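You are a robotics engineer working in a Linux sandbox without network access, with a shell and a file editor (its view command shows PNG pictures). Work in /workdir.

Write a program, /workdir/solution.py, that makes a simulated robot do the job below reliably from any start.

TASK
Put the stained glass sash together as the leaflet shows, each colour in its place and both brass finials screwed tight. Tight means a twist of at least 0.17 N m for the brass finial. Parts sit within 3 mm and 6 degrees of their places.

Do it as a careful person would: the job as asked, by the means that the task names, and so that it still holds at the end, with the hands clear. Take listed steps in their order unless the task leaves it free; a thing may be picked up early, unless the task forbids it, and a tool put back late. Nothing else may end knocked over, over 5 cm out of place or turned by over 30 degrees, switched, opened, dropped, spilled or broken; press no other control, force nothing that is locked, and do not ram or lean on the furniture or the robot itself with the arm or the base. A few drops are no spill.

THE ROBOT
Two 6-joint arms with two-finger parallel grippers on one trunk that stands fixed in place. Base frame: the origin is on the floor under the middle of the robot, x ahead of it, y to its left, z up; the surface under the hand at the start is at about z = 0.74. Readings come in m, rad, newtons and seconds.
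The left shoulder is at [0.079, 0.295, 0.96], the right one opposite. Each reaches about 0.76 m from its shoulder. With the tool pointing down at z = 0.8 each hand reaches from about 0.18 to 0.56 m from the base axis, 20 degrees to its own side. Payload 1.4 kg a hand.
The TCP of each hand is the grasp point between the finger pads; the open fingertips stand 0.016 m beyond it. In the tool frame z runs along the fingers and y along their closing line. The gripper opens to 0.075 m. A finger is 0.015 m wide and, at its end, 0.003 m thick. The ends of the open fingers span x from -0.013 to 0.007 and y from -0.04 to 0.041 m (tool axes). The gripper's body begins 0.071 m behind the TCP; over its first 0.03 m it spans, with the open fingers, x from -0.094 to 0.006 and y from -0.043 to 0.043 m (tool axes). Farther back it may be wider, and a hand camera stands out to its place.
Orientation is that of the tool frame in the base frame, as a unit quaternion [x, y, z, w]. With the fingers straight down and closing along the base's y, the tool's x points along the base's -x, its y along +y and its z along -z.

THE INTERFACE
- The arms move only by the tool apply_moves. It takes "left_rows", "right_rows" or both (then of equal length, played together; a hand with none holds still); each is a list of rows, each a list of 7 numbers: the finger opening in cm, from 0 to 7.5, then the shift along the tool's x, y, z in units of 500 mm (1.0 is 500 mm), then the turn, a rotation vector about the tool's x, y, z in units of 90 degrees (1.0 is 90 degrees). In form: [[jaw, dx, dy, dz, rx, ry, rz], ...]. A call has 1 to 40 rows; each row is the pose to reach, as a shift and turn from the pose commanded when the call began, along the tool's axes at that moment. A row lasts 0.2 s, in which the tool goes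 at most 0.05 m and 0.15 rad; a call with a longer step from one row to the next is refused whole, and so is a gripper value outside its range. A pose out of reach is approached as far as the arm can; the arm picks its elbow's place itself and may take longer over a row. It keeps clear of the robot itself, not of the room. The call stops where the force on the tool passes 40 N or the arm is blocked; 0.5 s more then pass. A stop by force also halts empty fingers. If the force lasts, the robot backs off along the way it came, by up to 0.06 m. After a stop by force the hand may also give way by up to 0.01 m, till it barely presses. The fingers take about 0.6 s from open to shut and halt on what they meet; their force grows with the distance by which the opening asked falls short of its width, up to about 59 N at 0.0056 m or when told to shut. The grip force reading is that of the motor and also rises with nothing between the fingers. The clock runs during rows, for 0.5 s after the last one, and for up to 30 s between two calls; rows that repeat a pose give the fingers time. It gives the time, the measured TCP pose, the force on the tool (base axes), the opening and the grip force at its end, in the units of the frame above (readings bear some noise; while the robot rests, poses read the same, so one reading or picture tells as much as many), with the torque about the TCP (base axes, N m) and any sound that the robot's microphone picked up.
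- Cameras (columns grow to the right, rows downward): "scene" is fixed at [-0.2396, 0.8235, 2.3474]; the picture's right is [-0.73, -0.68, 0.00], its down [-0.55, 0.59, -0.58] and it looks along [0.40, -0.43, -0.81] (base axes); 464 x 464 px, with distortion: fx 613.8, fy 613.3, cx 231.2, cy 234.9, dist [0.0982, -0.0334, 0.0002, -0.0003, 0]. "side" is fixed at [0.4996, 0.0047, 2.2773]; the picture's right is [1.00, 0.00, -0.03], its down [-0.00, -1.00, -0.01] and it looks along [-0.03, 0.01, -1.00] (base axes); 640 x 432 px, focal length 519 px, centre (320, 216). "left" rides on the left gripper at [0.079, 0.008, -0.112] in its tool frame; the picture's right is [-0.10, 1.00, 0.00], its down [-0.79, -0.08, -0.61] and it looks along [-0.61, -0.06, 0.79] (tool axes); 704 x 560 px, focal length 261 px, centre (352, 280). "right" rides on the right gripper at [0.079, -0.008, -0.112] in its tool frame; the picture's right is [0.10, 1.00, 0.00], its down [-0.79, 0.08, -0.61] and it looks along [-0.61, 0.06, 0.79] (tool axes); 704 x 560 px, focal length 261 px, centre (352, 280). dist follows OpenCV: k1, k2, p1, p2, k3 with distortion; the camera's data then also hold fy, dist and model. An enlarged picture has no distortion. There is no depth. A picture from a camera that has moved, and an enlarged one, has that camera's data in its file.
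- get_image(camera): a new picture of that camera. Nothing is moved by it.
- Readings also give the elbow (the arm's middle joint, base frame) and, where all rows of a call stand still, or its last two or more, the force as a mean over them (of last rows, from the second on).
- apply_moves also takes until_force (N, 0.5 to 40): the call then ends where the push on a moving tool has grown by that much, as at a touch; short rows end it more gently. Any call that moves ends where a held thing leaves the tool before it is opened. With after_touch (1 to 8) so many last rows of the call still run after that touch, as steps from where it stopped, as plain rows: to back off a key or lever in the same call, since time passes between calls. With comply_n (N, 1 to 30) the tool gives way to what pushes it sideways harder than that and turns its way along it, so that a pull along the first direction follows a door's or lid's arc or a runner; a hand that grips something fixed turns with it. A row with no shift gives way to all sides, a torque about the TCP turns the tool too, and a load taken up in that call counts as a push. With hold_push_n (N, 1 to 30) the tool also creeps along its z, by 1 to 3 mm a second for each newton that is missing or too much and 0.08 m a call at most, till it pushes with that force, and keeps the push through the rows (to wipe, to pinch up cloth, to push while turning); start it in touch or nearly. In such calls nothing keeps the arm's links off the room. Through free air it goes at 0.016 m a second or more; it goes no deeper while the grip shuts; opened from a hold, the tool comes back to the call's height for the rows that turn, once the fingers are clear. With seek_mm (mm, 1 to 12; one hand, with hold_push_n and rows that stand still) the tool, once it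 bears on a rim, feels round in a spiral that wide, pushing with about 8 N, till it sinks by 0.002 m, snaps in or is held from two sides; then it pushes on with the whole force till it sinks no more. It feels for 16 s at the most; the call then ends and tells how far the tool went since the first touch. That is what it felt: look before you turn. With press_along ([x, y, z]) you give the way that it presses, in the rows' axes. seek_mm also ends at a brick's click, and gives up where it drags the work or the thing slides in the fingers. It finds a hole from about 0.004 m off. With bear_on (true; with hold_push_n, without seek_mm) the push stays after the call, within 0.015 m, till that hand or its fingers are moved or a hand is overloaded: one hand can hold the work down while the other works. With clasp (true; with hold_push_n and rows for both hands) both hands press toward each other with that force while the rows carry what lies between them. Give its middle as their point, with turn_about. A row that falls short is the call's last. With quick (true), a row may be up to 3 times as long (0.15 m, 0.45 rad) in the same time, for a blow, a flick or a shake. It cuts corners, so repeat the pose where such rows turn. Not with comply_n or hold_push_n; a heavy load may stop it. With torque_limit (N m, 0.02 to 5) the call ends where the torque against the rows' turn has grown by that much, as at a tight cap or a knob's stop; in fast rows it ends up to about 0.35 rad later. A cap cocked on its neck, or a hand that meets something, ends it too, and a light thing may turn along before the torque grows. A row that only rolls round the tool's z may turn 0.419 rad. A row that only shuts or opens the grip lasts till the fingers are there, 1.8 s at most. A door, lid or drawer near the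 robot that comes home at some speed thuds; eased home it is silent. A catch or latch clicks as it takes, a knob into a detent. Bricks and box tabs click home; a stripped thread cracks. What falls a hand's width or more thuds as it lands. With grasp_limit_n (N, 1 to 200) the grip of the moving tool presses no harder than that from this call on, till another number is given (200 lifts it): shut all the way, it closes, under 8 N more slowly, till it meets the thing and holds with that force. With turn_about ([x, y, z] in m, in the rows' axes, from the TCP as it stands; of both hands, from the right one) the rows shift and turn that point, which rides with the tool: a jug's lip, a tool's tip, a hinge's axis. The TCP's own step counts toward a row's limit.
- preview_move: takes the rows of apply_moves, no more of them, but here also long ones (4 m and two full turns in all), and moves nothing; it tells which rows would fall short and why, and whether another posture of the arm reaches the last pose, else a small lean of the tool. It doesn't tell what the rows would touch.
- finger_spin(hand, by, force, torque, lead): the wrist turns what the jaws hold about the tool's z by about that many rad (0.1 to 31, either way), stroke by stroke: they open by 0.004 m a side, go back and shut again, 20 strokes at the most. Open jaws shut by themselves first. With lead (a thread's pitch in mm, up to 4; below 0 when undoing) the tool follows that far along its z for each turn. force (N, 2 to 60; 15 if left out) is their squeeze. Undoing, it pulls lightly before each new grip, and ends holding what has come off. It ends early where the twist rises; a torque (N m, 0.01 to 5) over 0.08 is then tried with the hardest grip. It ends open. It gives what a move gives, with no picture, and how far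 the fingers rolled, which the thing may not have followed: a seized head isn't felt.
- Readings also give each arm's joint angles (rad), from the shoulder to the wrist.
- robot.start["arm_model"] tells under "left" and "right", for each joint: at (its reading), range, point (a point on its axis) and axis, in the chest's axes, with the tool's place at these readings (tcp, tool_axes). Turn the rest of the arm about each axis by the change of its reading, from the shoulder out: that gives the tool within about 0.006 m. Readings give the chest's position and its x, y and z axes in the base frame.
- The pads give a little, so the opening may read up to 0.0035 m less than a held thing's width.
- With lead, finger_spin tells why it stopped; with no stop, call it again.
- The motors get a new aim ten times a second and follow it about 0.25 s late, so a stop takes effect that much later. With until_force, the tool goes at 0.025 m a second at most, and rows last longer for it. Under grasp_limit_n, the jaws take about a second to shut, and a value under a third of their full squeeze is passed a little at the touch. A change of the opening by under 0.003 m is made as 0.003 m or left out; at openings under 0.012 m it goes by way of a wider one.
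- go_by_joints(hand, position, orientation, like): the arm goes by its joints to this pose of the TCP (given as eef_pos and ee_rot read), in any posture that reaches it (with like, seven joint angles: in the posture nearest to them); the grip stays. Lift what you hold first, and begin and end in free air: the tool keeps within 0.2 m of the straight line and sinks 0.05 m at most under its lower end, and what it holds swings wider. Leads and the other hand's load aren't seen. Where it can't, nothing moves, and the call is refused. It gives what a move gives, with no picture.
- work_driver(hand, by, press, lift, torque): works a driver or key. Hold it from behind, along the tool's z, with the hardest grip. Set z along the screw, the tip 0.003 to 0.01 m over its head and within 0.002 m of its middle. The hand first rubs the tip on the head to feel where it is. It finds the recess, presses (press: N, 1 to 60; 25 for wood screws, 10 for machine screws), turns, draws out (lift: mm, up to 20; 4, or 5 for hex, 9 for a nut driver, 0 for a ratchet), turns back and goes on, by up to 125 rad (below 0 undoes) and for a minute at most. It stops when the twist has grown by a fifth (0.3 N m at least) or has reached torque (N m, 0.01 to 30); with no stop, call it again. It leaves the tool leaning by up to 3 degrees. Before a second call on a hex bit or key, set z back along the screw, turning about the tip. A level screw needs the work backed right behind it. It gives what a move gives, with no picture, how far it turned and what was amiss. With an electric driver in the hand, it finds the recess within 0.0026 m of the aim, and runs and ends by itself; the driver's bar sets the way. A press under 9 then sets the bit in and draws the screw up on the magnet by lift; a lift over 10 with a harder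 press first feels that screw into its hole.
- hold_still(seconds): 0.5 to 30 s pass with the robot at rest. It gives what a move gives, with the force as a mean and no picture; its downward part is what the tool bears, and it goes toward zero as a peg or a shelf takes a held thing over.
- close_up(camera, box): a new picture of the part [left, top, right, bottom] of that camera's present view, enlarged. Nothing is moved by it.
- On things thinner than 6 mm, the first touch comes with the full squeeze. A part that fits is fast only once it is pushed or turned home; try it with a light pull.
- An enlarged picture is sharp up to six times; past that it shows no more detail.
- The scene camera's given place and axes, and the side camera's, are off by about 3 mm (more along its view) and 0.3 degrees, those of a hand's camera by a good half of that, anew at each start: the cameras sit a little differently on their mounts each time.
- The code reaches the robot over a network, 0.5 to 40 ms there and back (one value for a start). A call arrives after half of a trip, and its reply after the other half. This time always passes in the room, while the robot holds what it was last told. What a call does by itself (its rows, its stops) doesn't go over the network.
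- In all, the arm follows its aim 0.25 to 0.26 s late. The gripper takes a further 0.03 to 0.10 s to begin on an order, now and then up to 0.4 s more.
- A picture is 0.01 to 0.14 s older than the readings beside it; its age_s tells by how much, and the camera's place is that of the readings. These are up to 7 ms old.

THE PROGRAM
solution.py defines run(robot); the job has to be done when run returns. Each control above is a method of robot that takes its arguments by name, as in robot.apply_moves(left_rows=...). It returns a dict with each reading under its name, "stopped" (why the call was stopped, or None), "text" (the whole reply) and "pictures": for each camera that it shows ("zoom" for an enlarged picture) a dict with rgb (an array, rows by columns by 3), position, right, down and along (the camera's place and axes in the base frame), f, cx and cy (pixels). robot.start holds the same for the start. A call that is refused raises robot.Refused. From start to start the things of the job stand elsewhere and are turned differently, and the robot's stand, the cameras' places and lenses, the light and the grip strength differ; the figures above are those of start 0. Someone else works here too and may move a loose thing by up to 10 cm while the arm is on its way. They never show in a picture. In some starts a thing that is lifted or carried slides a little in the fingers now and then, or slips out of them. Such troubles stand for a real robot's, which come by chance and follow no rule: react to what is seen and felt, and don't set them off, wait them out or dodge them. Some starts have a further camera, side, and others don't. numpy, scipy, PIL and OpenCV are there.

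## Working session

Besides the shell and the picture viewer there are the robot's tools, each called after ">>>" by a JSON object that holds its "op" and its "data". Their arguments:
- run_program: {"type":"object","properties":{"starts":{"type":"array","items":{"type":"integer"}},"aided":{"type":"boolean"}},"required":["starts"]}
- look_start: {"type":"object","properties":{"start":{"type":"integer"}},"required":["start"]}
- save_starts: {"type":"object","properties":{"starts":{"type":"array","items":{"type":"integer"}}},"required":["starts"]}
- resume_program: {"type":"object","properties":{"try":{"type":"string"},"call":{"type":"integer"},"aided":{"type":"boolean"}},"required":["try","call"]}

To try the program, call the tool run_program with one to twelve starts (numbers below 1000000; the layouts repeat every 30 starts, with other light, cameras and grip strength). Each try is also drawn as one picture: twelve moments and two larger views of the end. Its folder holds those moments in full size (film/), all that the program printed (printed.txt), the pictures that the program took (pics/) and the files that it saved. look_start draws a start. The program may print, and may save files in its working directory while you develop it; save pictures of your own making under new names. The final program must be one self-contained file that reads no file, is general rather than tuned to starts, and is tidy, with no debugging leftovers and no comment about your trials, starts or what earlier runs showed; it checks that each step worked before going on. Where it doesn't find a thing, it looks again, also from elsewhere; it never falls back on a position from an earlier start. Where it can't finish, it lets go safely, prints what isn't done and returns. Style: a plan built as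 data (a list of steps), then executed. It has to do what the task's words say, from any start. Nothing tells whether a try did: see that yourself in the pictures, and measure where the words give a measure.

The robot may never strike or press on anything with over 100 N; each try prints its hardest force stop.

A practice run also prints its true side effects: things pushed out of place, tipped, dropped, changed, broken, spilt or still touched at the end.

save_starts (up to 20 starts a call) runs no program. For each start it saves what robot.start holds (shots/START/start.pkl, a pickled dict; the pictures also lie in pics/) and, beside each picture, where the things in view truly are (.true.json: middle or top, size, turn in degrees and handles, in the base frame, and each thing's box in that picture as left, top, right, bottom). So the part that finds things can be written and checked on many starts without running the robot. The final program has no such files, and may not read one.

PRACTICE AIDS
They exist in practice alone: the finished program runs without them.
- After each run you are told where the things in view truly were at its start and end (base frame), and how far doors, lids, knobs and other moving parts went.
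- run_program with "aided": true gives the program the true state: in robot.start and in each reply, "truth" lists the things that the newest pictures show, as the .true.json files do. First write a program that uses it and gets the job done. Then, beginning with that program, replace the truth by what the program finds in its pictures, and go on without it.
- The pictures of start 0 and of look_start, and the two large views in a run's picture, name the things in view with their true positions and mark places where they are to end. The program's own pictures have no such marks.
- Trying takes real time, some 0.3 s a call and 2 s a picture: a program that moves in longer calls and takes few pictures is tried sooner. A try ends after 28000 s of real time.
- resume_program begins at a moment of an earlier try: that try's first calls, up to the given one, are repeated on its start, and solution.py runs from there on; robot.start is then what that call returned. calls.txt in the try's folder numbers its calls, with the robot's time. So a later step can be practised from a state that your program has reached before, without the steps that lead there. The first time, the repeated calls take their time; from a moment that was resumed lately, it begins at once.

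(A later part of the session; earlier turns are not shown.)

View /workdir/scratch/a.png

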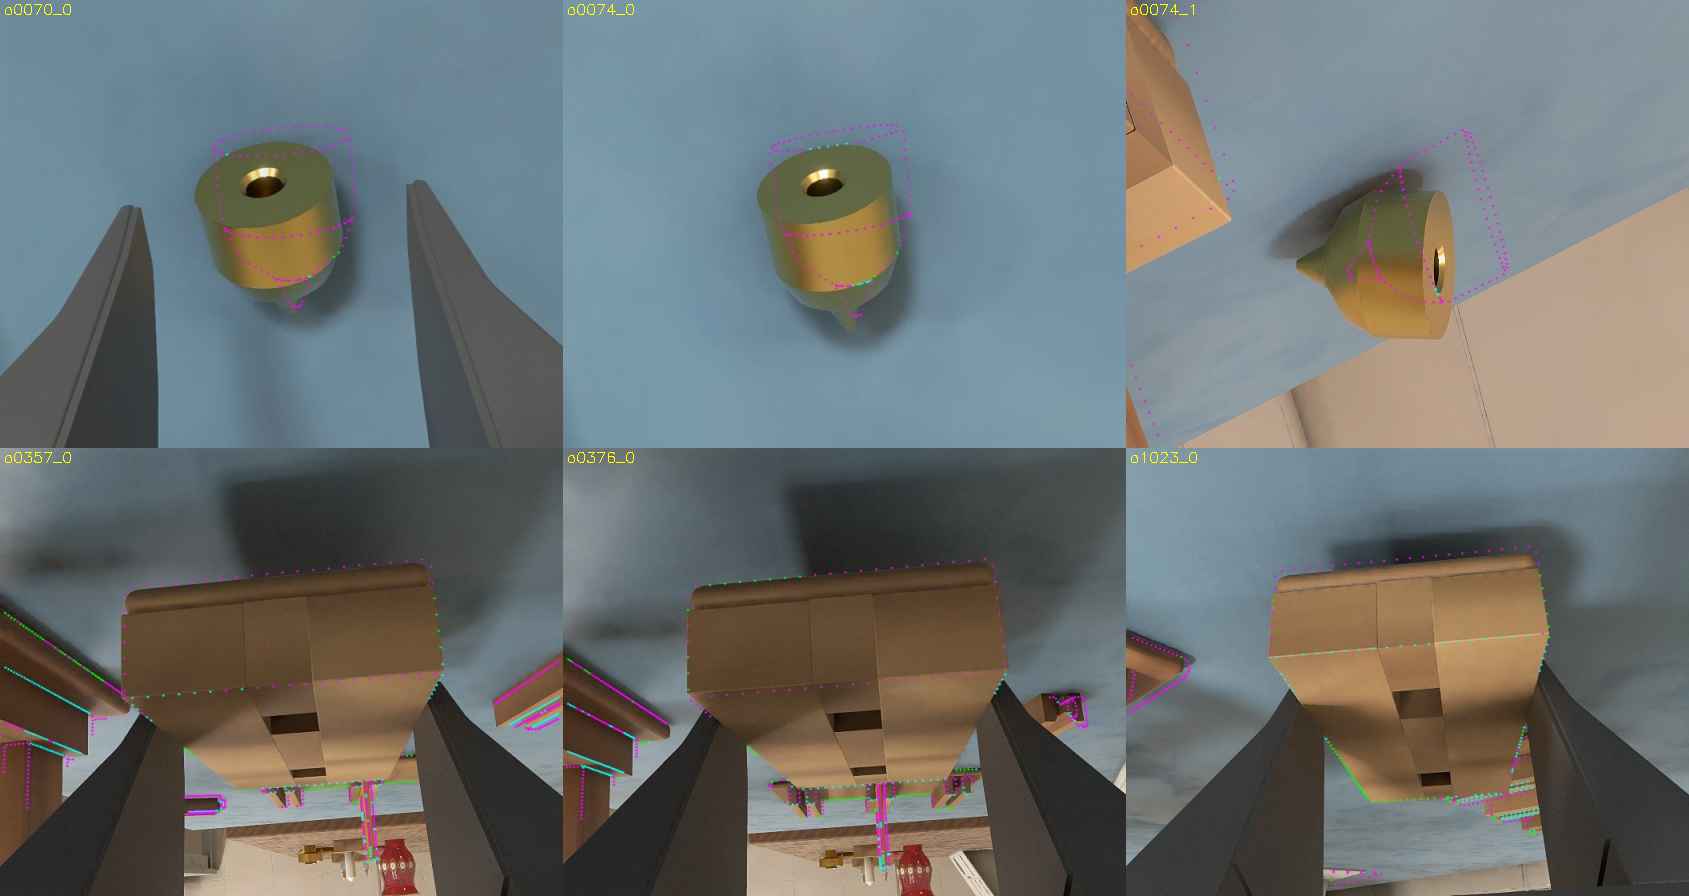

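```bash
cd /workdir; wc -l src/*.py; cat src/a_geometry.py src/b_shapes.py src/c_model.py
```

```text
   157 src/a_geometry.py
   171 src/b_shapes.py
   243 src/c_model.py
   193 src/d_arm.py
   184 src/e_scene.py
   151 src/f_search.py
    98 src/g_grasps.py
   132 src/h_hands.py
   401 src/i_plan.py
   108 src/j_survey.py
   252 src/k_work.py
   192 src/l_main.py
  2282 total
"""Assembles the stained glass sash.

The program keeps a model of the table top, with the pose of every part, of both hands and of the cameras in one
Kalman filter. Pictures correct the model by fitting the parts' edges; all moves are planned in the model.
"""
import contextlib
import itertools
from collections import namedtuple

import cv2
import numpy as np
from scipy.linalg import block_diag
from scipy.sparse.csgraph import dijkstra
from scipy.spatial import ConvexHull
from scipy.spatial.distance import cdist
from scipy.spatial.transform import Rotation

# ---------------------------------------------------------------------------------------------------------------------
# Geometry. Lengths are in metres, angles in radians; a pose is a 4 x 4 matrix, a twist a shift and a rotation vector.

MM, DEG = 0.001, np.pi / 180
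X, Y, Z = np.eye(3)
TABLE_Z = 0.74


class Trouble(Exception):
    """A step did not work out."""


def unit(v):
    return v / np.maximum(np.linalg.norm(v, axis=-1, keepdims=True), 1e-12)


def skew(v):
    return np.array([[0, -v[2], v[1]], [v[2], 0, -v[0]], [-v[1], v[0], 0]])


def shift(v):
    """The pose (or poses) that only shifts by v."""
    v = np.asarray(v, float)
    T = np.zeros(v.shape[:-1] + (4, 4)) + np.eye(4)
    T[..., :3, 3] = v
    return T


def turn(axis, angle):
    """The pose (or poses) that only turns about a unit axis."""
    angle = np.asarray(angle, float)[..., None, None]
    K = np.zeros((4, 4))
    K[:3, :3] = skew(axis)
    return np.eye(4) + np.sin(angle) * K + (1 - np.cos(angle)) * (K @ K)


def pose(position, rotation):
    T = shift(position)
    T[:3, :3] = rotation.as_matrix()
    return T


def inverse(T):
    out = np.zeros_like(T)
    out[..., :3, :3] = np.swapaxes(T[..., :3, :3], -1, -2)
    out[..., :3, 3] = -np.einsum("...ji,...j->...i", T[..., :3, :3], T[..., :3, 3])
    out[..., 3, 3] = 1
    return out


def apply(T, points):
    """Points (n x 3) carried by a pose, or by each of many poses."""
    return np.asarray(points, float) @ np.swapaxes(T[..., :3, :3], -1, -2) + T[..., None, :3, 3]


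def as_pose(twist):
    return pose(twist[:3], Rotation.from_rotvec(twist[3:]))


def as_twist(T):
    return np.r_[T[:3, 3], Rotation.from_matrix(T[:3, :3]).as_rotvec()]


def adjoint(T):
    """Carries a twist from the axes of T to the outer axes."""
    R = T[:3, :3]
    return np.block([[R, skew(T[:3, 3]) @ R], [np.zeros((3, 3)), R]])


def between(A, B, count):
    """Poses on the straight way from A (left out) to B."""
    step = as_twist(inverse(A) @ B)
    return np.array([A @ as_pose(step * (k + 1) / count) for k in range(count)])


def grid(*axes):
    return np.array(list(itertools.product(*axes)), float)


# ---------------------------------------------------------------------------------------------------------------------
# Kinematics of the arms, for one set of joint angles or for many at once.

SIDE = {"left": 1.0, "right": -1.0}
JOINT_LOW = np.array([-2.583, -1.536, 0.035, -1.536, 0.035, -2.059])
JOINT_HIGH = np.array([3.019, 2.059, 3.054, 1.536, 3.107, 2.059])
JOINT_ZERO = np.array([0, 0, 0, 0, np.pi / 2, 0])
LINKS = np.array([[0.02, 0, 0], [0, 0, 0.264], [-0.06, 0, 0.245], [0, 0, 0.074], [0, 0, 0], [0.044, 0, 0.1663]])
ARM_MASSES = [(1, LINKS[1] / 2, 1.2), (2, LINKS[2] / 2, 1.0), (3, LINKS[3] / 2, 0.85), (5, [0, 0, 0.066], 0.6)]


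def arm_base(hand):
    return np.array([0.06, 0.3 * SIDE[hand], 0.96])


def joint_axes(hand):
    return np.array([-SIDE[hand] * Z, Y, Y, Y, -SIDE[hand] * X, -SIDE[hand] * Z])


def chain(hand, q):
    """The poses of the six links, each at its joint, and last that of the tool."""
    T, poses = shift(arm_base(hand)), []
    for j, axis in enumerate(joint_axes(hand)):
        poses.append(T @ turn(axis, q[..., j] - JOINT_ZERO[j]))
        T = poses[-1] @ shift(LINKS[j])
    return np.stack(poses + [T], axis=-3)


def joint_twists(hand, links):
    """The twist that a turn of each joint gives the tool (6 x 6, in base axes about the base's origin)."""
    axes = np.einsum("jab,jb->ja", links[:6, :3, :3], joint_axes(hand))
    return np.vstack([np.cross(links[:6, :3, 3], axes).T, axes.T])


def joints_for(hand, T):
    """The joint angles, elbow up, that put the tool at T; NaN where T is too far away."""
    side, R = SIDE[hand], T[..., :3, :3]
    wrist = T[..., :3, 3] - R @ LINKS[5] - arm_base(hand)
    heading = np.arctan2(wrist[..., 1], wrist[..., 0])
    R = turn(Z, -heading)[..., :3, :3] @ R
    pitch = np.arctan2(R[..., 0, 2], R[..., 2, 2]) % (2 * np.pi)
    lean = np.arcsin(np.clip(R[..., 1, 2], -1, 1))
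    roll = np.arctan2(R[..., 1, 0], R[..., 1, 1])
    out = np.hypot(wrist[..., 0], wrist[..., 1]) - LINKS[0, 0] - LINKS[3, 2] * np.sin(pitch)
    up = wrist[..., 2] - LINKS[3, 2] * np.cos(pitch)
    upper, fore = np.linalg.norm(LINKS[1:3], axis=1)
    cos = (out ** 2 + up ** 2 - upper ** 2 - fore ** 2) / (2 * upper * fore)
    bend = np.arccos(np.where(np.abs(cos) <= 1, cos, np.nan))
    shoulder = np.arctan2(out, up) - np.arctan2(fore * np.sin(bend), upper + fore * cos)
    elbow = bend + np.arctan2(-LINKS[2, 0], LINKS[2, 2])
    return np.stack([-side * heading, shoulder, elbow, pitch - shoulder - elbow, np.pi / 2 + side * lean, -side * roll], -1)


def gravity_load(hand, links, masses):
    """The torque at each joint from masses, each given as link, centre and kg."""
    axes = np.einsum("...jab,jb->...ja", links[..., :6, :3, :3], joint_axes(hand))
    load = np.zeros(axes.shape[:-1])
    for k, centre, mass in masses:
        lever = apply(links[..., k, :, :], [centre]) - links[..., :6, :3, 3]
        load += (np.arange(6) <= k) * np.sum(axes * np.cross(lever, -9.81 * mass * Z), axis=-1)
    return load


# ---------------------------------------------------------------------------------------------------------------------
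# The shapes of the parts. Their sizes are given in mm; each stands on its own origin, with its length along x.

TABLE, WOOD, BRASS, RED, GREEN, BLUE, YELLOW, PAPER, STEEL, HOLE, UNKNOWN = range(11)
COLOURS = np.array([[85, 115, 138], [155, 100, 58], [170, 130, 40], [170, 30, 30], [20, 125, 60], [30, 60, 160],
                    [205, 145, 15], [205, 195, 182], [140, 140, 140], [35, 22, 12], [0, 0, 0]], float)
GLASS = {"red": RED, "green": GREEN, "blue": BLUE, "yellow": YELLOW}
RAIL_TOP, STILE_TOP, STUD_TOP, STUD_X, MORTISE_X, BAY_X, RACK_PITCH = 26, 163, 195, 136, 43.7, 87.4, 60


class Solids:
    """A union of convex solids, each given by its corners."""

    def __init__(self, clouds):
        self.hulls = [ConvexHull(cloud) for cloud in clouds]
        planes = [np.unique(np.round(hull.equations, 7) + 0.0, axis=0) for hull in self.hulls]
        self.planes, self.firsts = np.vstack(planes), np.cumsum([0] + [len(p) for p in planes[:-1]])

    def distance(self, points):
        """How far each point lies outside, at least; below zero it lies inside."""
        heights = points @ self.planes[:, :3].T + self.planes[:, 3]
        return np.maximum.reduceat(heights, self.firsts, axis=1).min(axis=1)

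    def hits(self, origin, rays):
        """Where each ray first enters, as a multiple of the ray; infinite where it misses."""
        slope = rays @ self.planes[:, :3].T
        t = -(self.planes[:, :3] @ origin + self.planes[:, 3]) / np.where(np.abs(slope) < 1e-12, 1e-12, slope)
        enter = np.maximum.reduceat(np.where(slope <= -1e-12, t, -np.inf), self.firsts, axis=1)
        leave = np.minimum.reduceat(np.where(slope > -1e-12, t, np.inf), self.firsts, axis=1)
        return np.where((enter < leave) & (leave > 0), enter, np.inf).min(axis=1)

    def edges(self):
        """Each edge as its two ends, the normals of its two faces and the number of its solid."""
        for k, hull in enumerate(self.hulls):
            for face, (corners, beside) in enumerate(zip(hull.simplices, hull.neighbors)):
                for opposite, other in enumerate(beside):
                    n1, n2 = hull.equations[[face, other], :3]
                    if other > face and n1 @ n2 < 0.99999:
                        yield (*hull.points[np.delete(corners, opposite)], n1, n2, k)


def along(a, b, spacing):
    count = max(1, int(np.linalg.norm(b - a) / spacing))
    return a + (np.arange(count)[:, None] + 0.5) / count * (b - a)


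class Shape(Solids):
    """A part: its solids, a rough hull to keep clear of, and points along the edges that can show in a picture."""

    def __init__(self, material, solids, steel=(), holes=(), doubt=0.08, spacing=1.5):
        clouds = [np.asarray(cloud) * MM for cloud in (*solids, *steel)]
        super().__init__(clouds)
        self.material, self.doubt, self.spacing = material, doubt * MM, spacing * MM
        self.rough = Solids([cloud if len(cloud) <= 8 else bounding_box(cloud) for cloud in clouds])
        self.box = bounding_box(np.vstack(clouds))
        self.centre, self.radius = self.box.mean(axis=0), np.linalg.norm(np.ptp(self.box, axis=0)) / 2
        inner = np.random.default_rng(0).uniform(self.box[0], self.box[-1], (4000, 3))
        self.inner = inner[self.distance(inner) < 0][:int(30 + 400 * self.radius)]
        self.skin = np.vstack([[a, *along(a, b, 8 * MM), b] for a, b, *_ in self.rough.edges()])
        self.skin = self.skin[np.unique(np.round(self.skin / (3 * MM)), axis=0, return_index=True)[1]]
        edges = [(a, b, n1, n2, material if k < len(solids) else STEEL) for a, b, n1, n2, k in self.edges()]
        for rim in holes:
            edges += [(a, b, Z, np.cross(Z, unit(b - a)), HOLE) for a, b in zip(rim * MM, np.roll(rim, -1, axis=0) * MM)]
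        rows = np.array([[*point, *unit(b - a), *n1, *n2, kind, number] for number, (a, b, n1, n2, kind) in enumerate(edges)
                         for point in along(a, b, self.spacing)])
        rows = rows[(rows[:, 12] == HOLE) | self.is_crease(rows[:, :3], rows[:, 3:6], rows[:, 6:9])]
        self.points, self.tangents, self.normals1, self.normals2 = (rows[:, i:i + 3] for i in (0, 3, 6, 9))
        self.materials, self.edge_numbers = rows[:, 12:].astype(int).T
        self.rounded = np.sum(self.normals1 * self.normals2, axis=1) > 0.85

    def is_crease(self, points, tangents, normals):
        """Tells the true edges from those that lie inside the part, or flat in one of its faces."""
        across = np.cross(tangents, normals)
        inside = sum(self.distance(points + 0.2 * MM * (np.cos(a) * normals + np.sin(a) * across)) < 0
                     for a in (np.arange(32) + 0.5) * np.pi / 16)
        return (inside != 16) & (inside < 29)


def bounding_box(points):
    return grid(*zip(points.min(axis=0), points.max(axis=0)))


def span(width, middle=0.0):
    return middle - width / 2, middle + width / 2


def lathe(profile, x=0.0, sides=16):
    return np.array([[x + r * np.cos(a), r * np.sin(a), z] for r, z in profile for a in np.arange(sides) * 2 * np.pi / sides])


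def prism(xs, section):
    return np.array([[x, y, z] for x in xs for y, z in section])


def slab(length, width, height, radius):
    """A board with rounded edges."""
    ball = lathe([(radius * np.cos(a), radius * np.sin(a)) for a in np.arange(-90, 91, 30) * DEG], sides=8)
    return np.vstack([ball + c for c in grid(span(length - 2 * radius), span(width - 2 * radius), (radius, height - radius))])


def cheeks(xs, foot, top):
    """The two walls of a groove for the glass, with its wider mouth at the top."""
    return [prism(xs, [(s * 2.5, foot), (s * 12, foot), (s * 12, top), (s * 4.5, top), (s * 2.5, top - 3.3)]) for s in (-1, 1)]


def make_shapes():
    frame = [slab(326, 70, 8, 3.5), grid(span(306), span(40), (8, RAIL_TOP))]
    upright = [grid(span(10), span(16), (0, 17)), grid(span(10), span(24), (17, 154)),
               lathe([(4.3, 154), (4.3, 159), (1.6, 164)])]
    cross_bar = [grid(span(65.7), span(6.7), (3.3, 10.7)), grid(span(76), span(4), span(7.2, 7))]
    rack = [slab(90, 170, 6, 2.9)]
    for s in (-1, 1):
        frame += [grid((s * 126.1, s * 148), span(24), (RAIL_TOP, STILE_TOP)), *cheeks((s * 121.1, s * 126.1), RAIL_TOP, STILE_TOP)]
        upright += cheeks((s * 5, s * 10), 17, 154)
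        cross_bar.append(prism(span(65.7), [(s * y, z) for y, z in ((10, 0), (10, 14), (4.7, 14), (3.35, 10.7), (3.35, 3.3), (4.7, 0))]))
        rack += [grid(span(89.6), span(7.1, k * RACK_PITCH + s * 6.35), (6, 19.5)) for k in (-1, 0, 1)]
    studs = [lathe([(3, STILE_TOP), (3, STUD_TOP - 1), (2, STUD_TOP)], s * STUD_X, 12) for s in (-1, 1)]
    mortises = [grid(span(10.4, s * MORTISE_X), span(16.5), [RAIL_TOP])[[0, 2, 3, 1]] for s in (-1, 1)]
    bores = [lathe([(r, 20)], s * x) for s in (-1, 1) for r, x in ((3.5, STUD_X), (4.5, MORTISE_X))]
    finial = [lathe([(12.5, 0), (12.5, 14.4)], sides=24), lathe([(12.4, 14.4), (9.7, 20.8), (3.75, 25.6)], sides=24),
              lathe([(3.75, 25.6), (1, 32)], sides=12)]
    leaflet = [prism(span(420), [(0, 0), (3, 0), (148, 274), (151, 274)]), grid(span(420), (0, 200), (0, 2))]
    return {"frame": Shape(WOOD, frame, studs, mortises), "upright": Shape(WOOD, upright), "cross bar": Shape(WOOD, cross_bar),
            "head rail": Shape(WOOD, [grid(span(306), span(30), (0, 20))], holes=bores),
            "finial": Shape(BRASS, finial, doubt=0.2), "rack": Shape(WOOD, rack, spacing=3),
            "block": Shape(WOOD, [grid(span(60), span(130), (0, 23))], doubt=0.3, spacing=3),
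            "leaflet": Shape(PAPER, leaflet, spacing=20),
            **{name + " pane": Shape(glass, [grid(span(76), span(4), (0, 64))]) for name, glass in GLASS.items()}}


SHAPES = make_shapes()

# The robot as balls (x, y, z, radius). A finger is a wedge: straight on the camera's side, slanted on the other.
FINGER_Z = [-58, -51, -46, -37, -21, 0, 16]
FINGER_BACK, FINGER_THICKNESS, FINGER_FRONT = [-97, -97, -80, -60, -40, -19, -5], [38, 36, 32, 26, 18, 10, 3], 8


def finger_balls():
    balls = []
    for z in (14.5, 11, 7, 2, -4, -12, -21, -31, -42):
        radius, back = np.interp(z, FINGER_Z, FINGER_THICKNESS) / 2, np.interp(z, FINGER_Z, FINGER_BACK)
        xs = np.linspace(back + 1.3 * radius, FINGER_FRONT - radius, int((FINGER_FRONT - back) / radius / 1.3))
        balls += [[x, radius, z, radius] for x in xs]
    for z in np.arange(10, -52, -5):
        balls += [[np.interp(z, FINGER_Z, FINGER_BACK) + 2, 1.5, z, 1.5], [FINGER_FRONT - 1.5, 1.5, z, 1.5]]
    return np.array(balls + [[x, y, -58, 9] for x in np.linspace(-92, 0, 7) for y in (9, 29)]) * MM


FINGER_BALLS = finger_balls()
HAND_BALLS = np.vstack([grid(np.linspace(-88, -3, 5), (-31, -10, 10, 31), [-75], [16]), grid([-44], [0], (-110, -140), [36]),
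                        [[-80, 0, -100, 20]]]) * MM
CAMERA_BALLS = np.vstack([grid(np.arange(-5, 70, 14), [0], [-122], [9]), [[88, 0, -122, 23]]]) * MM
ARM_BALLS = {1: grid([0], [0], np.linspace(53, 264, 5), [50]) * MM,
             2: np.vstack([[-30, 0, 0, 45], grid([-60], [0], np.linspace(30, 245, 7), [38])]) * MM,
             3: np.array([[0, 0, 37, 40], [0, 0, 74, 40], [-45, 0, 40, 30], [-70, 0, 72, 45], [-76, 0, 98, 27]]) * MM}
SHUT_HAND = np.vstack([FINGER_BALLS, FINGER_BALLS * [1, -1, 1, 1], HAND_BALLS, CAMERA_BALLS])
SPREAD = np.outer(np.sign(SHUT_HAND[:, 1]) * (np.arange(len(SHUT_HAND)) < 2 * len(FINGER_BALLS)), [0, 0.5, 0, 0])
COARSE = np.flatnonzero((SHUT_HAND[:, 3] > 8 * MM) | (SHUT_HAND[:, 2] > 0.012))


def hand_balls(opening):
    """The balls of a hand in the tool's axes, for one opening or for many."""
    return SHUT_HAND + np.multiply.outer(opening, SPREAD)


def arm_balls(links):
    """The centres and radii of the balls that make up an arm without its hand."""
    centres = [apply(links[..., k, :, :], balls[:, :3]) for k, balls in ARM_BALLS.items()]
    return np.concatenate(centres, axis=-2), np.concatenate([balls[:, 3] for balls in ARM_BALLS.values()])


# ---------------------------------------------------------------------------------------------------------------------
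# The model: bodies whose poses hang on each other, and the filter that holds the corrections to these poses.

class Filter:
    def __init__(self):
        self.mean, self.covariance = np.zeros(0), np.zeros((0, 0))

    def extend(self, sigma):
        """Adds unknowns with these standard deviations and gives their places."""
        size, more = len(self.mean), len(sigma)
        self.mean, self.covariance = np.pad(self.mean, (0, more)), np.pad(self.covariance, (0, more))
        self.fade(slice(size, size + more), 0, np.diag(np.square(sigma)))
        return slice(size, size + more)

    def fade(self, places, keep, noise):
        """Keeps that share of some unknowns, and adds noise to them."""
        self.mean[places] *= keep
        self.covariance[places] *= keep
        self.covariance[:, places] *= keep
        self.covariance[places, places] += noise


def doubt(shifts, turns):
    """The standard deviations of a twist, from mm and degrees."""
    return np.r_[np.broadcast_to(shifts, 3) * MM, np.broadcast_to(turns, 3) * DEG]


class Body:
    """A part or a camera. Its pose is held relative to what carries it: the table (None), another body or a hand."""

    def __init__(self, filter_, kind, carrier, local, sigma):
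        self.filter, self.kind, self.carrier, self.local, self.places = filter_, kind, carrier, local, filter_.extend(sigma)

    def __str__(self):
        return self.kind

    @property
    def shape(self):
        return SHAPES[self.kind]

    def relative(self):
        return self.local @ as_pose(self.filter.mean[self.places])

    def pose(self):
        return self.carrier.pose() @ self.relative() if self.carrier else self.relative()

    def centre(self):
        return apply(self.pose(), [self.shape.centre])[0]

    def jacobian(self):
        """The twist of the body for a change of each unknown."""
        J = self.carrier.jacobian() if self.carrier else np.zeros((6, len(self.filter.mean)))
        J[:, self.places] += adjoint(self.carrier.pose() @ self.local if self.carrier else self.local)
        return J

    def put(self, carrier, local, sigma):
        """Starts afresh from a new pose."""
        self.carrier, self.local = carrier, local
        self.filter.fade(self.places, 0, np.diag(np.square(sigma)))

    def loosen(self, sigma, pivot=None):
        """Allows that the body has moved, by a twist about its centre or about a pose given in its axes."""
        spread = adjoint(as_pose(self.filter.mean[self.places]) @ (shift(self.shape.centre) if pivot is None else pivot)) * sigma
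        self.filter.fade(self.places, 1, spread @ spread.T)

    def rides_on(self, other):
        return self is other or isinstance(self.carrier, Body) and self.carrier.rides_on(other)


def table_doubt(T, slide, yaw):
    """The doubt, in its own axes, of a body that rests on the table."""
    vertical = np.abs(T[2, :3]) > 0.7
    return doubt(np.where(vertical, 0.02, slide), np.where(vertical, yaw, 0.01))


# ---------------------------------------------------------------------------------------------------------------------
# Seeing: the edges of the bodies are looked for near where the model has them, from coarse to fine.

SEEN_WELL, SEEN_AT_ALL, FINEST = 0.24, 0.15, 0.8


class View:
    def __init__(self, picture, camera):
        self.camera, self.f, self.rgb = camera, picture["f"], np.ascontiguousarray(picture["rgb"])
        self.middle, self.size = np.array([picture["cx"], picture["cy"]]) - 0.5, np.array(self.rgb.shape[1::-1])

    def project(self, points):
        """Pixels and depths of points of the room."""
        local = apply(inverse(self.camera.pose()), points)
        return local[..., :2] / np.maximum(local[..., 2:], 1e-3) * self.f + self.middle, local[..., 2]

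    def shows(self, pixels, depths):
        return (depths > 0.03) & np.all((pixels > 4) & (pixels < self.size - 5), axis=-1)

    def rays(self, pixels):
        return np.column_stack([(pixels - self.middle) / self.f, np.ones(len(pixels))]) @ self.camera.pose()[:3, :3].T


class Camera(Body):
    def __init__(self, filter_, name, arm, picture, sigma):
        T = pose(picture["position"], Rotation.from_matrix(np.column_stack([picture[k] for k in ("right", "down", "along")])))
        super().__init__(filter_, name, arm, inverse(chain(name, arm.q)[6]) @ T if arm else T, sigma)
        self.whole, self.table_colour = View(picture, self), None


def ball_hits(origin, rays, balls):
    """Where each ray first meets one of the balls, as a multiple of the ray."""
    centres, length = balls[:, :3] - origin, np.linalg.norm(rays, axis=1, keepdims=True)
    ahead = rays @ centres.T / length
    inside = balls[:, 3] ** 2 - np.sum(centres ** 2, axis=1) + ahead ** 2
    return np.where((inside > 0) & (ahead > 0), ahead - np.sqrt(np.abs(inside)), np.inf).min(axis=1) / length[:, 0]


class Outline:
    """The edges of one body that one view should show, and the changes of colour found across them."""

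    def __init__(self, view, body, scene, plain):
        self.view, self.body = view, body
        shape, T, C = body.shape, body.pose(), view.camera.pose()
        points = apply(T, shape.points)
        pixels, depths = view.project(points)
        sight = shape.points - apply(inverse(T), [C[:3, 3]])
        front1, front2 = (np.sum(normals * sight, axis=1) < 0 for normals in (shape.normals1, shape.normals2))
        chosen = np.flatnonzero(view.shows(pixels, depths) & np.where(shape.rounded, front1 != front2, front1 | front2))
        if len(chosen):
            pitch = shape.spacing * view.f / np.median(depths[chosen])
            chosen = chosen[::max(1, int(4 / pitch), len(chosen) // 900)]
        rays = points[chosen] - C[:3, 3]
        chosen = chosen[scene.cast(view.camera, rays)[0] > 1 - 0.7 * MM / np.linalg.norm(rays, axis=1)]
        tangents = view.project(points[chosen] + 0.1 * MM * shape.tangents[chosen] @ T[:3, :3].T)[0] - pixels[chosen]
        usable = np.linalg.norm(tangents, axis=1) * depths[chosen] / view.f > 0.03 * MM
        normals = unit(tangents) @ [[0, 1], [-1, 0]]
        before, after = (scene.cast(view.camera, view.rays(pixels[chosen] + s * normals))[1] for s in (-2, 2))
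        change = COLOURS[after] - COLOURS[before]
        change -= change.mean(axis=1, keepdims=True)
        signed = (np.linalg.norm(change, axis=1) > 35) & (before != UNKNOWN) & (after != UNKNOWN) & (shape.materials[chosen] < STEEL)
        hole = shape.materials[chosen] == HOLE
        inward = view.project(points[chosen] + 0.1 * MM * shape.normals2[chosen] @ T[:3, :3].T)[0] - pixels[chosen]
        change[hole] = np.sign(np.sum(inward * normals, axis=1))[hole, None] * (COLOURS[HOLE] - COLOURS[WOOD])
        signed |= hole
        usable &= signed | plain
        chosen, self.normals, self.change, self.signed = (a[usable] for a in (chosen, normals, unit(change), signed))
        self.pixels, self.scale = pixels[chosen], view.f / depths[chosen]
        self.edges = np.unique(shape.edge_numbers[chosen], return_inverse=True)[1]
        slope = -np.sum(self.normals * (self.pixels - view.middle), axis=1) / view.f
        push = np.column_stack([self.normals, slope]) * self.scale[:, None] @ C[:3, :3].T @ T[:3, :3]
        self.rows = np.hstack([push, np.cross(shape.points[chosen], push)])
        self.jacobian = adjoint(inverse(T)) @ (body.jacobian() - view.camera.jacobian())

    def spread(self):
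        """By how many pixels the edges may lie off."""
        covariance = self.jacobian @ self.body.filter.covariance @ self.jacobian.T
        return np.sqrt(np.percentile(np.sum(self.rows @ covariance * self.rows, axis=1), 80))

    def probe(self, sigma):
        """Finds the three strongest changes of colour across each edge point."""
        steps = np.arange(-int(2 * sigma) - 4, int(2 * sigma) + 5)
        profile = 0.0
        for aside in (-2, 0, 2):
            at = (self.pixels + aside * self.normals @ [[0, 1], [-1, 0]])[:, None] + steps[:, None] * self.normals[:, None]
            profile += cv2.remap(self.view.rgb, at.astype(np.float32), None, cv2.INTER_LINEAR, None, cv2.BORDER_REPLICATE) / 3
        slope = profile[:, 2:] - profile[:, :-2]
        score = np.where(self.signed[:, None], np.einsum("nsc,nc->ns", slope, self.change), np.linalg.norm(slope, axis=2) / 2)
        a, b, c = score[:, :-2], score[:, 1:-1], score[:, 2:]
        offsets = steps[2:-2] + np.clip((a - c) / np.minimum(a - 2 * b + c, -1e-6) / 2, -0.5, 0.5)
        strengths = np.where((b > a) & (b >= c) & (b > 3), b * b / (b * b + 144), 0)
        best = np.argsort(-strengths, axis=1)[:, :3]
        self.offsets, self.strengths = np.take_along_axis(offsets, best, 1), np.take_along_axis(strengths, best, 1)
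        self.sigma = sigma

    def evidence(self, twist):
        """What the edges near a twist of the body say of it, as information matrix and vector; each edge may be biased."""
        likely = self.strengths * np.exp(-((self.offsets - (self.rows @ twist)[:, None]) / self.sigma) ** 2 / 2)
        total = likely.sum(axis=1)
        offsets, self.weights = np.sum(likely * self.offsets, axis=1) / (total + 1e-9), total / (total + 0.3)
        weights = self.weights / self.sigma ** 2 / 2
        table = np.column_stack([self.rows, offsets])
        sums = np.stack([np.bincount(self.edges, weights * column) for column in table.T], axis=1)
        bias = (self.body.shape.doubt * self.scale.mean()) ** 2 + (0.3 * self.sigma) ** 2
        joint = table.T * weights @ table - sums.T / (np.bincount(self.edges, weights) + 1 / bias) @ sums
        return joint[:6, :6], joint[:6, 6]

    def coverage(self):
        """How well the edges that were found, and all of them, fix each direction; those between colours count the most."""
        ways = unit(self.rows[:, :3])
        weighted = ways.T * np.where(self.signed, 1, 0.2)
        return np.array([weighted * self.weights @ ways, weighted @ ways])


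def support(coverage):
    """The share of the edges that were found, in the direction for which it is least."""
    found, expected = coverage
    floor = (0.01 * np.trace(expected) + 2) * np.eye(3)
    return np.linalg.eigvals(np.linalg.solve(expected + floor, found + floor * np.trace(found) / np.trace(expected))).real.min()


def certainty(supports, body):
    """From 1 on, a body counts as seen. Brass mirrors the wood and the fingers near it, and so shows fewer edges there."""
    return supports.get(body, 0) / (SEEN_AT_ALL if body.kind == "finial" and body.carrier else SEEN_WELL)


def fit(scene, views, bodies, within=np.inf):
    """Corrects the model by the edges of these bodies in these views; tells for each body in sight how well it fits."""
    state, prior = scene.filter, scene.filter.mean.copy()
    sigmas = {}
    for view, body in itertools.product(views, [body for body in bodies if body.kind != "leaflet"]):
        outline = Outline(view, body, scene, True)
        if len(outline.rows) >= 12:
            sigmas[view, body] = np.clip(min(1.3 * outline.spread(), within * outline.scale.mean()), 2 * FINEST, 30)
    supports = {}
    while sigmas:
        outlines = [Outline(view, body, scene, sigma < 4) for (view, body), sigma in sigmas.items()]
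        outlines = [outline for outline in outlines if len(outline.rows) >= 8]
        for outline in outlines:
            outline.probe(sigmas[outline.view, outline.body])
        last = max(sigmas.values()) <= FINEST
        twists = [np.zeros(6)] * len(outlines)
        start = state.mean.copy()
        for round_ in range(6):
            found = [outline.evidence(twist) for outline, twist in zip(outlines, twists)]
            if last and round_ == 4:
                supports = {body: support(sum(outline.coverage() for outline in outlines if outline.body is body))
                            for body in {outline.body for outline in outlines}}
                found = [pair for pair, outline in zip(found, outlines) if supports[outline.body] > SEEN_AT_ALL]
                outlines = [outline for outline in outlines if supports[outline.body] > SEEN_AT_ALL]
            if not outlines:
                state.mean, gain = prior.copy(), None
                break
            H = np.vstack([outline.jacobian for outline in outlines])
            A, b = block_diag(*[matrix for matrix, _ in found]), np.concatenate([vector for _, vector in found])
            HP = H @ state.covariance
            gain = np.linalg.solve(np.eye(len(b)) + HP @ H.T @ A, HP).T
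            state.mean = prior + gain @ (b - A @ H @ (prior - start))
            twists = (H @ (state.mean - start)).reshape(-1, 6)
        if last:
            if gain is not None:
                covariance = state.covariance - gain @ A @ HP
                state.covariance = (covariance + covariance.T) / 2
            break
        sigmas = {pair: max(FINEST, 0.5 * sigma) for pair, sigma in sigmas.items()}
    return supports
```

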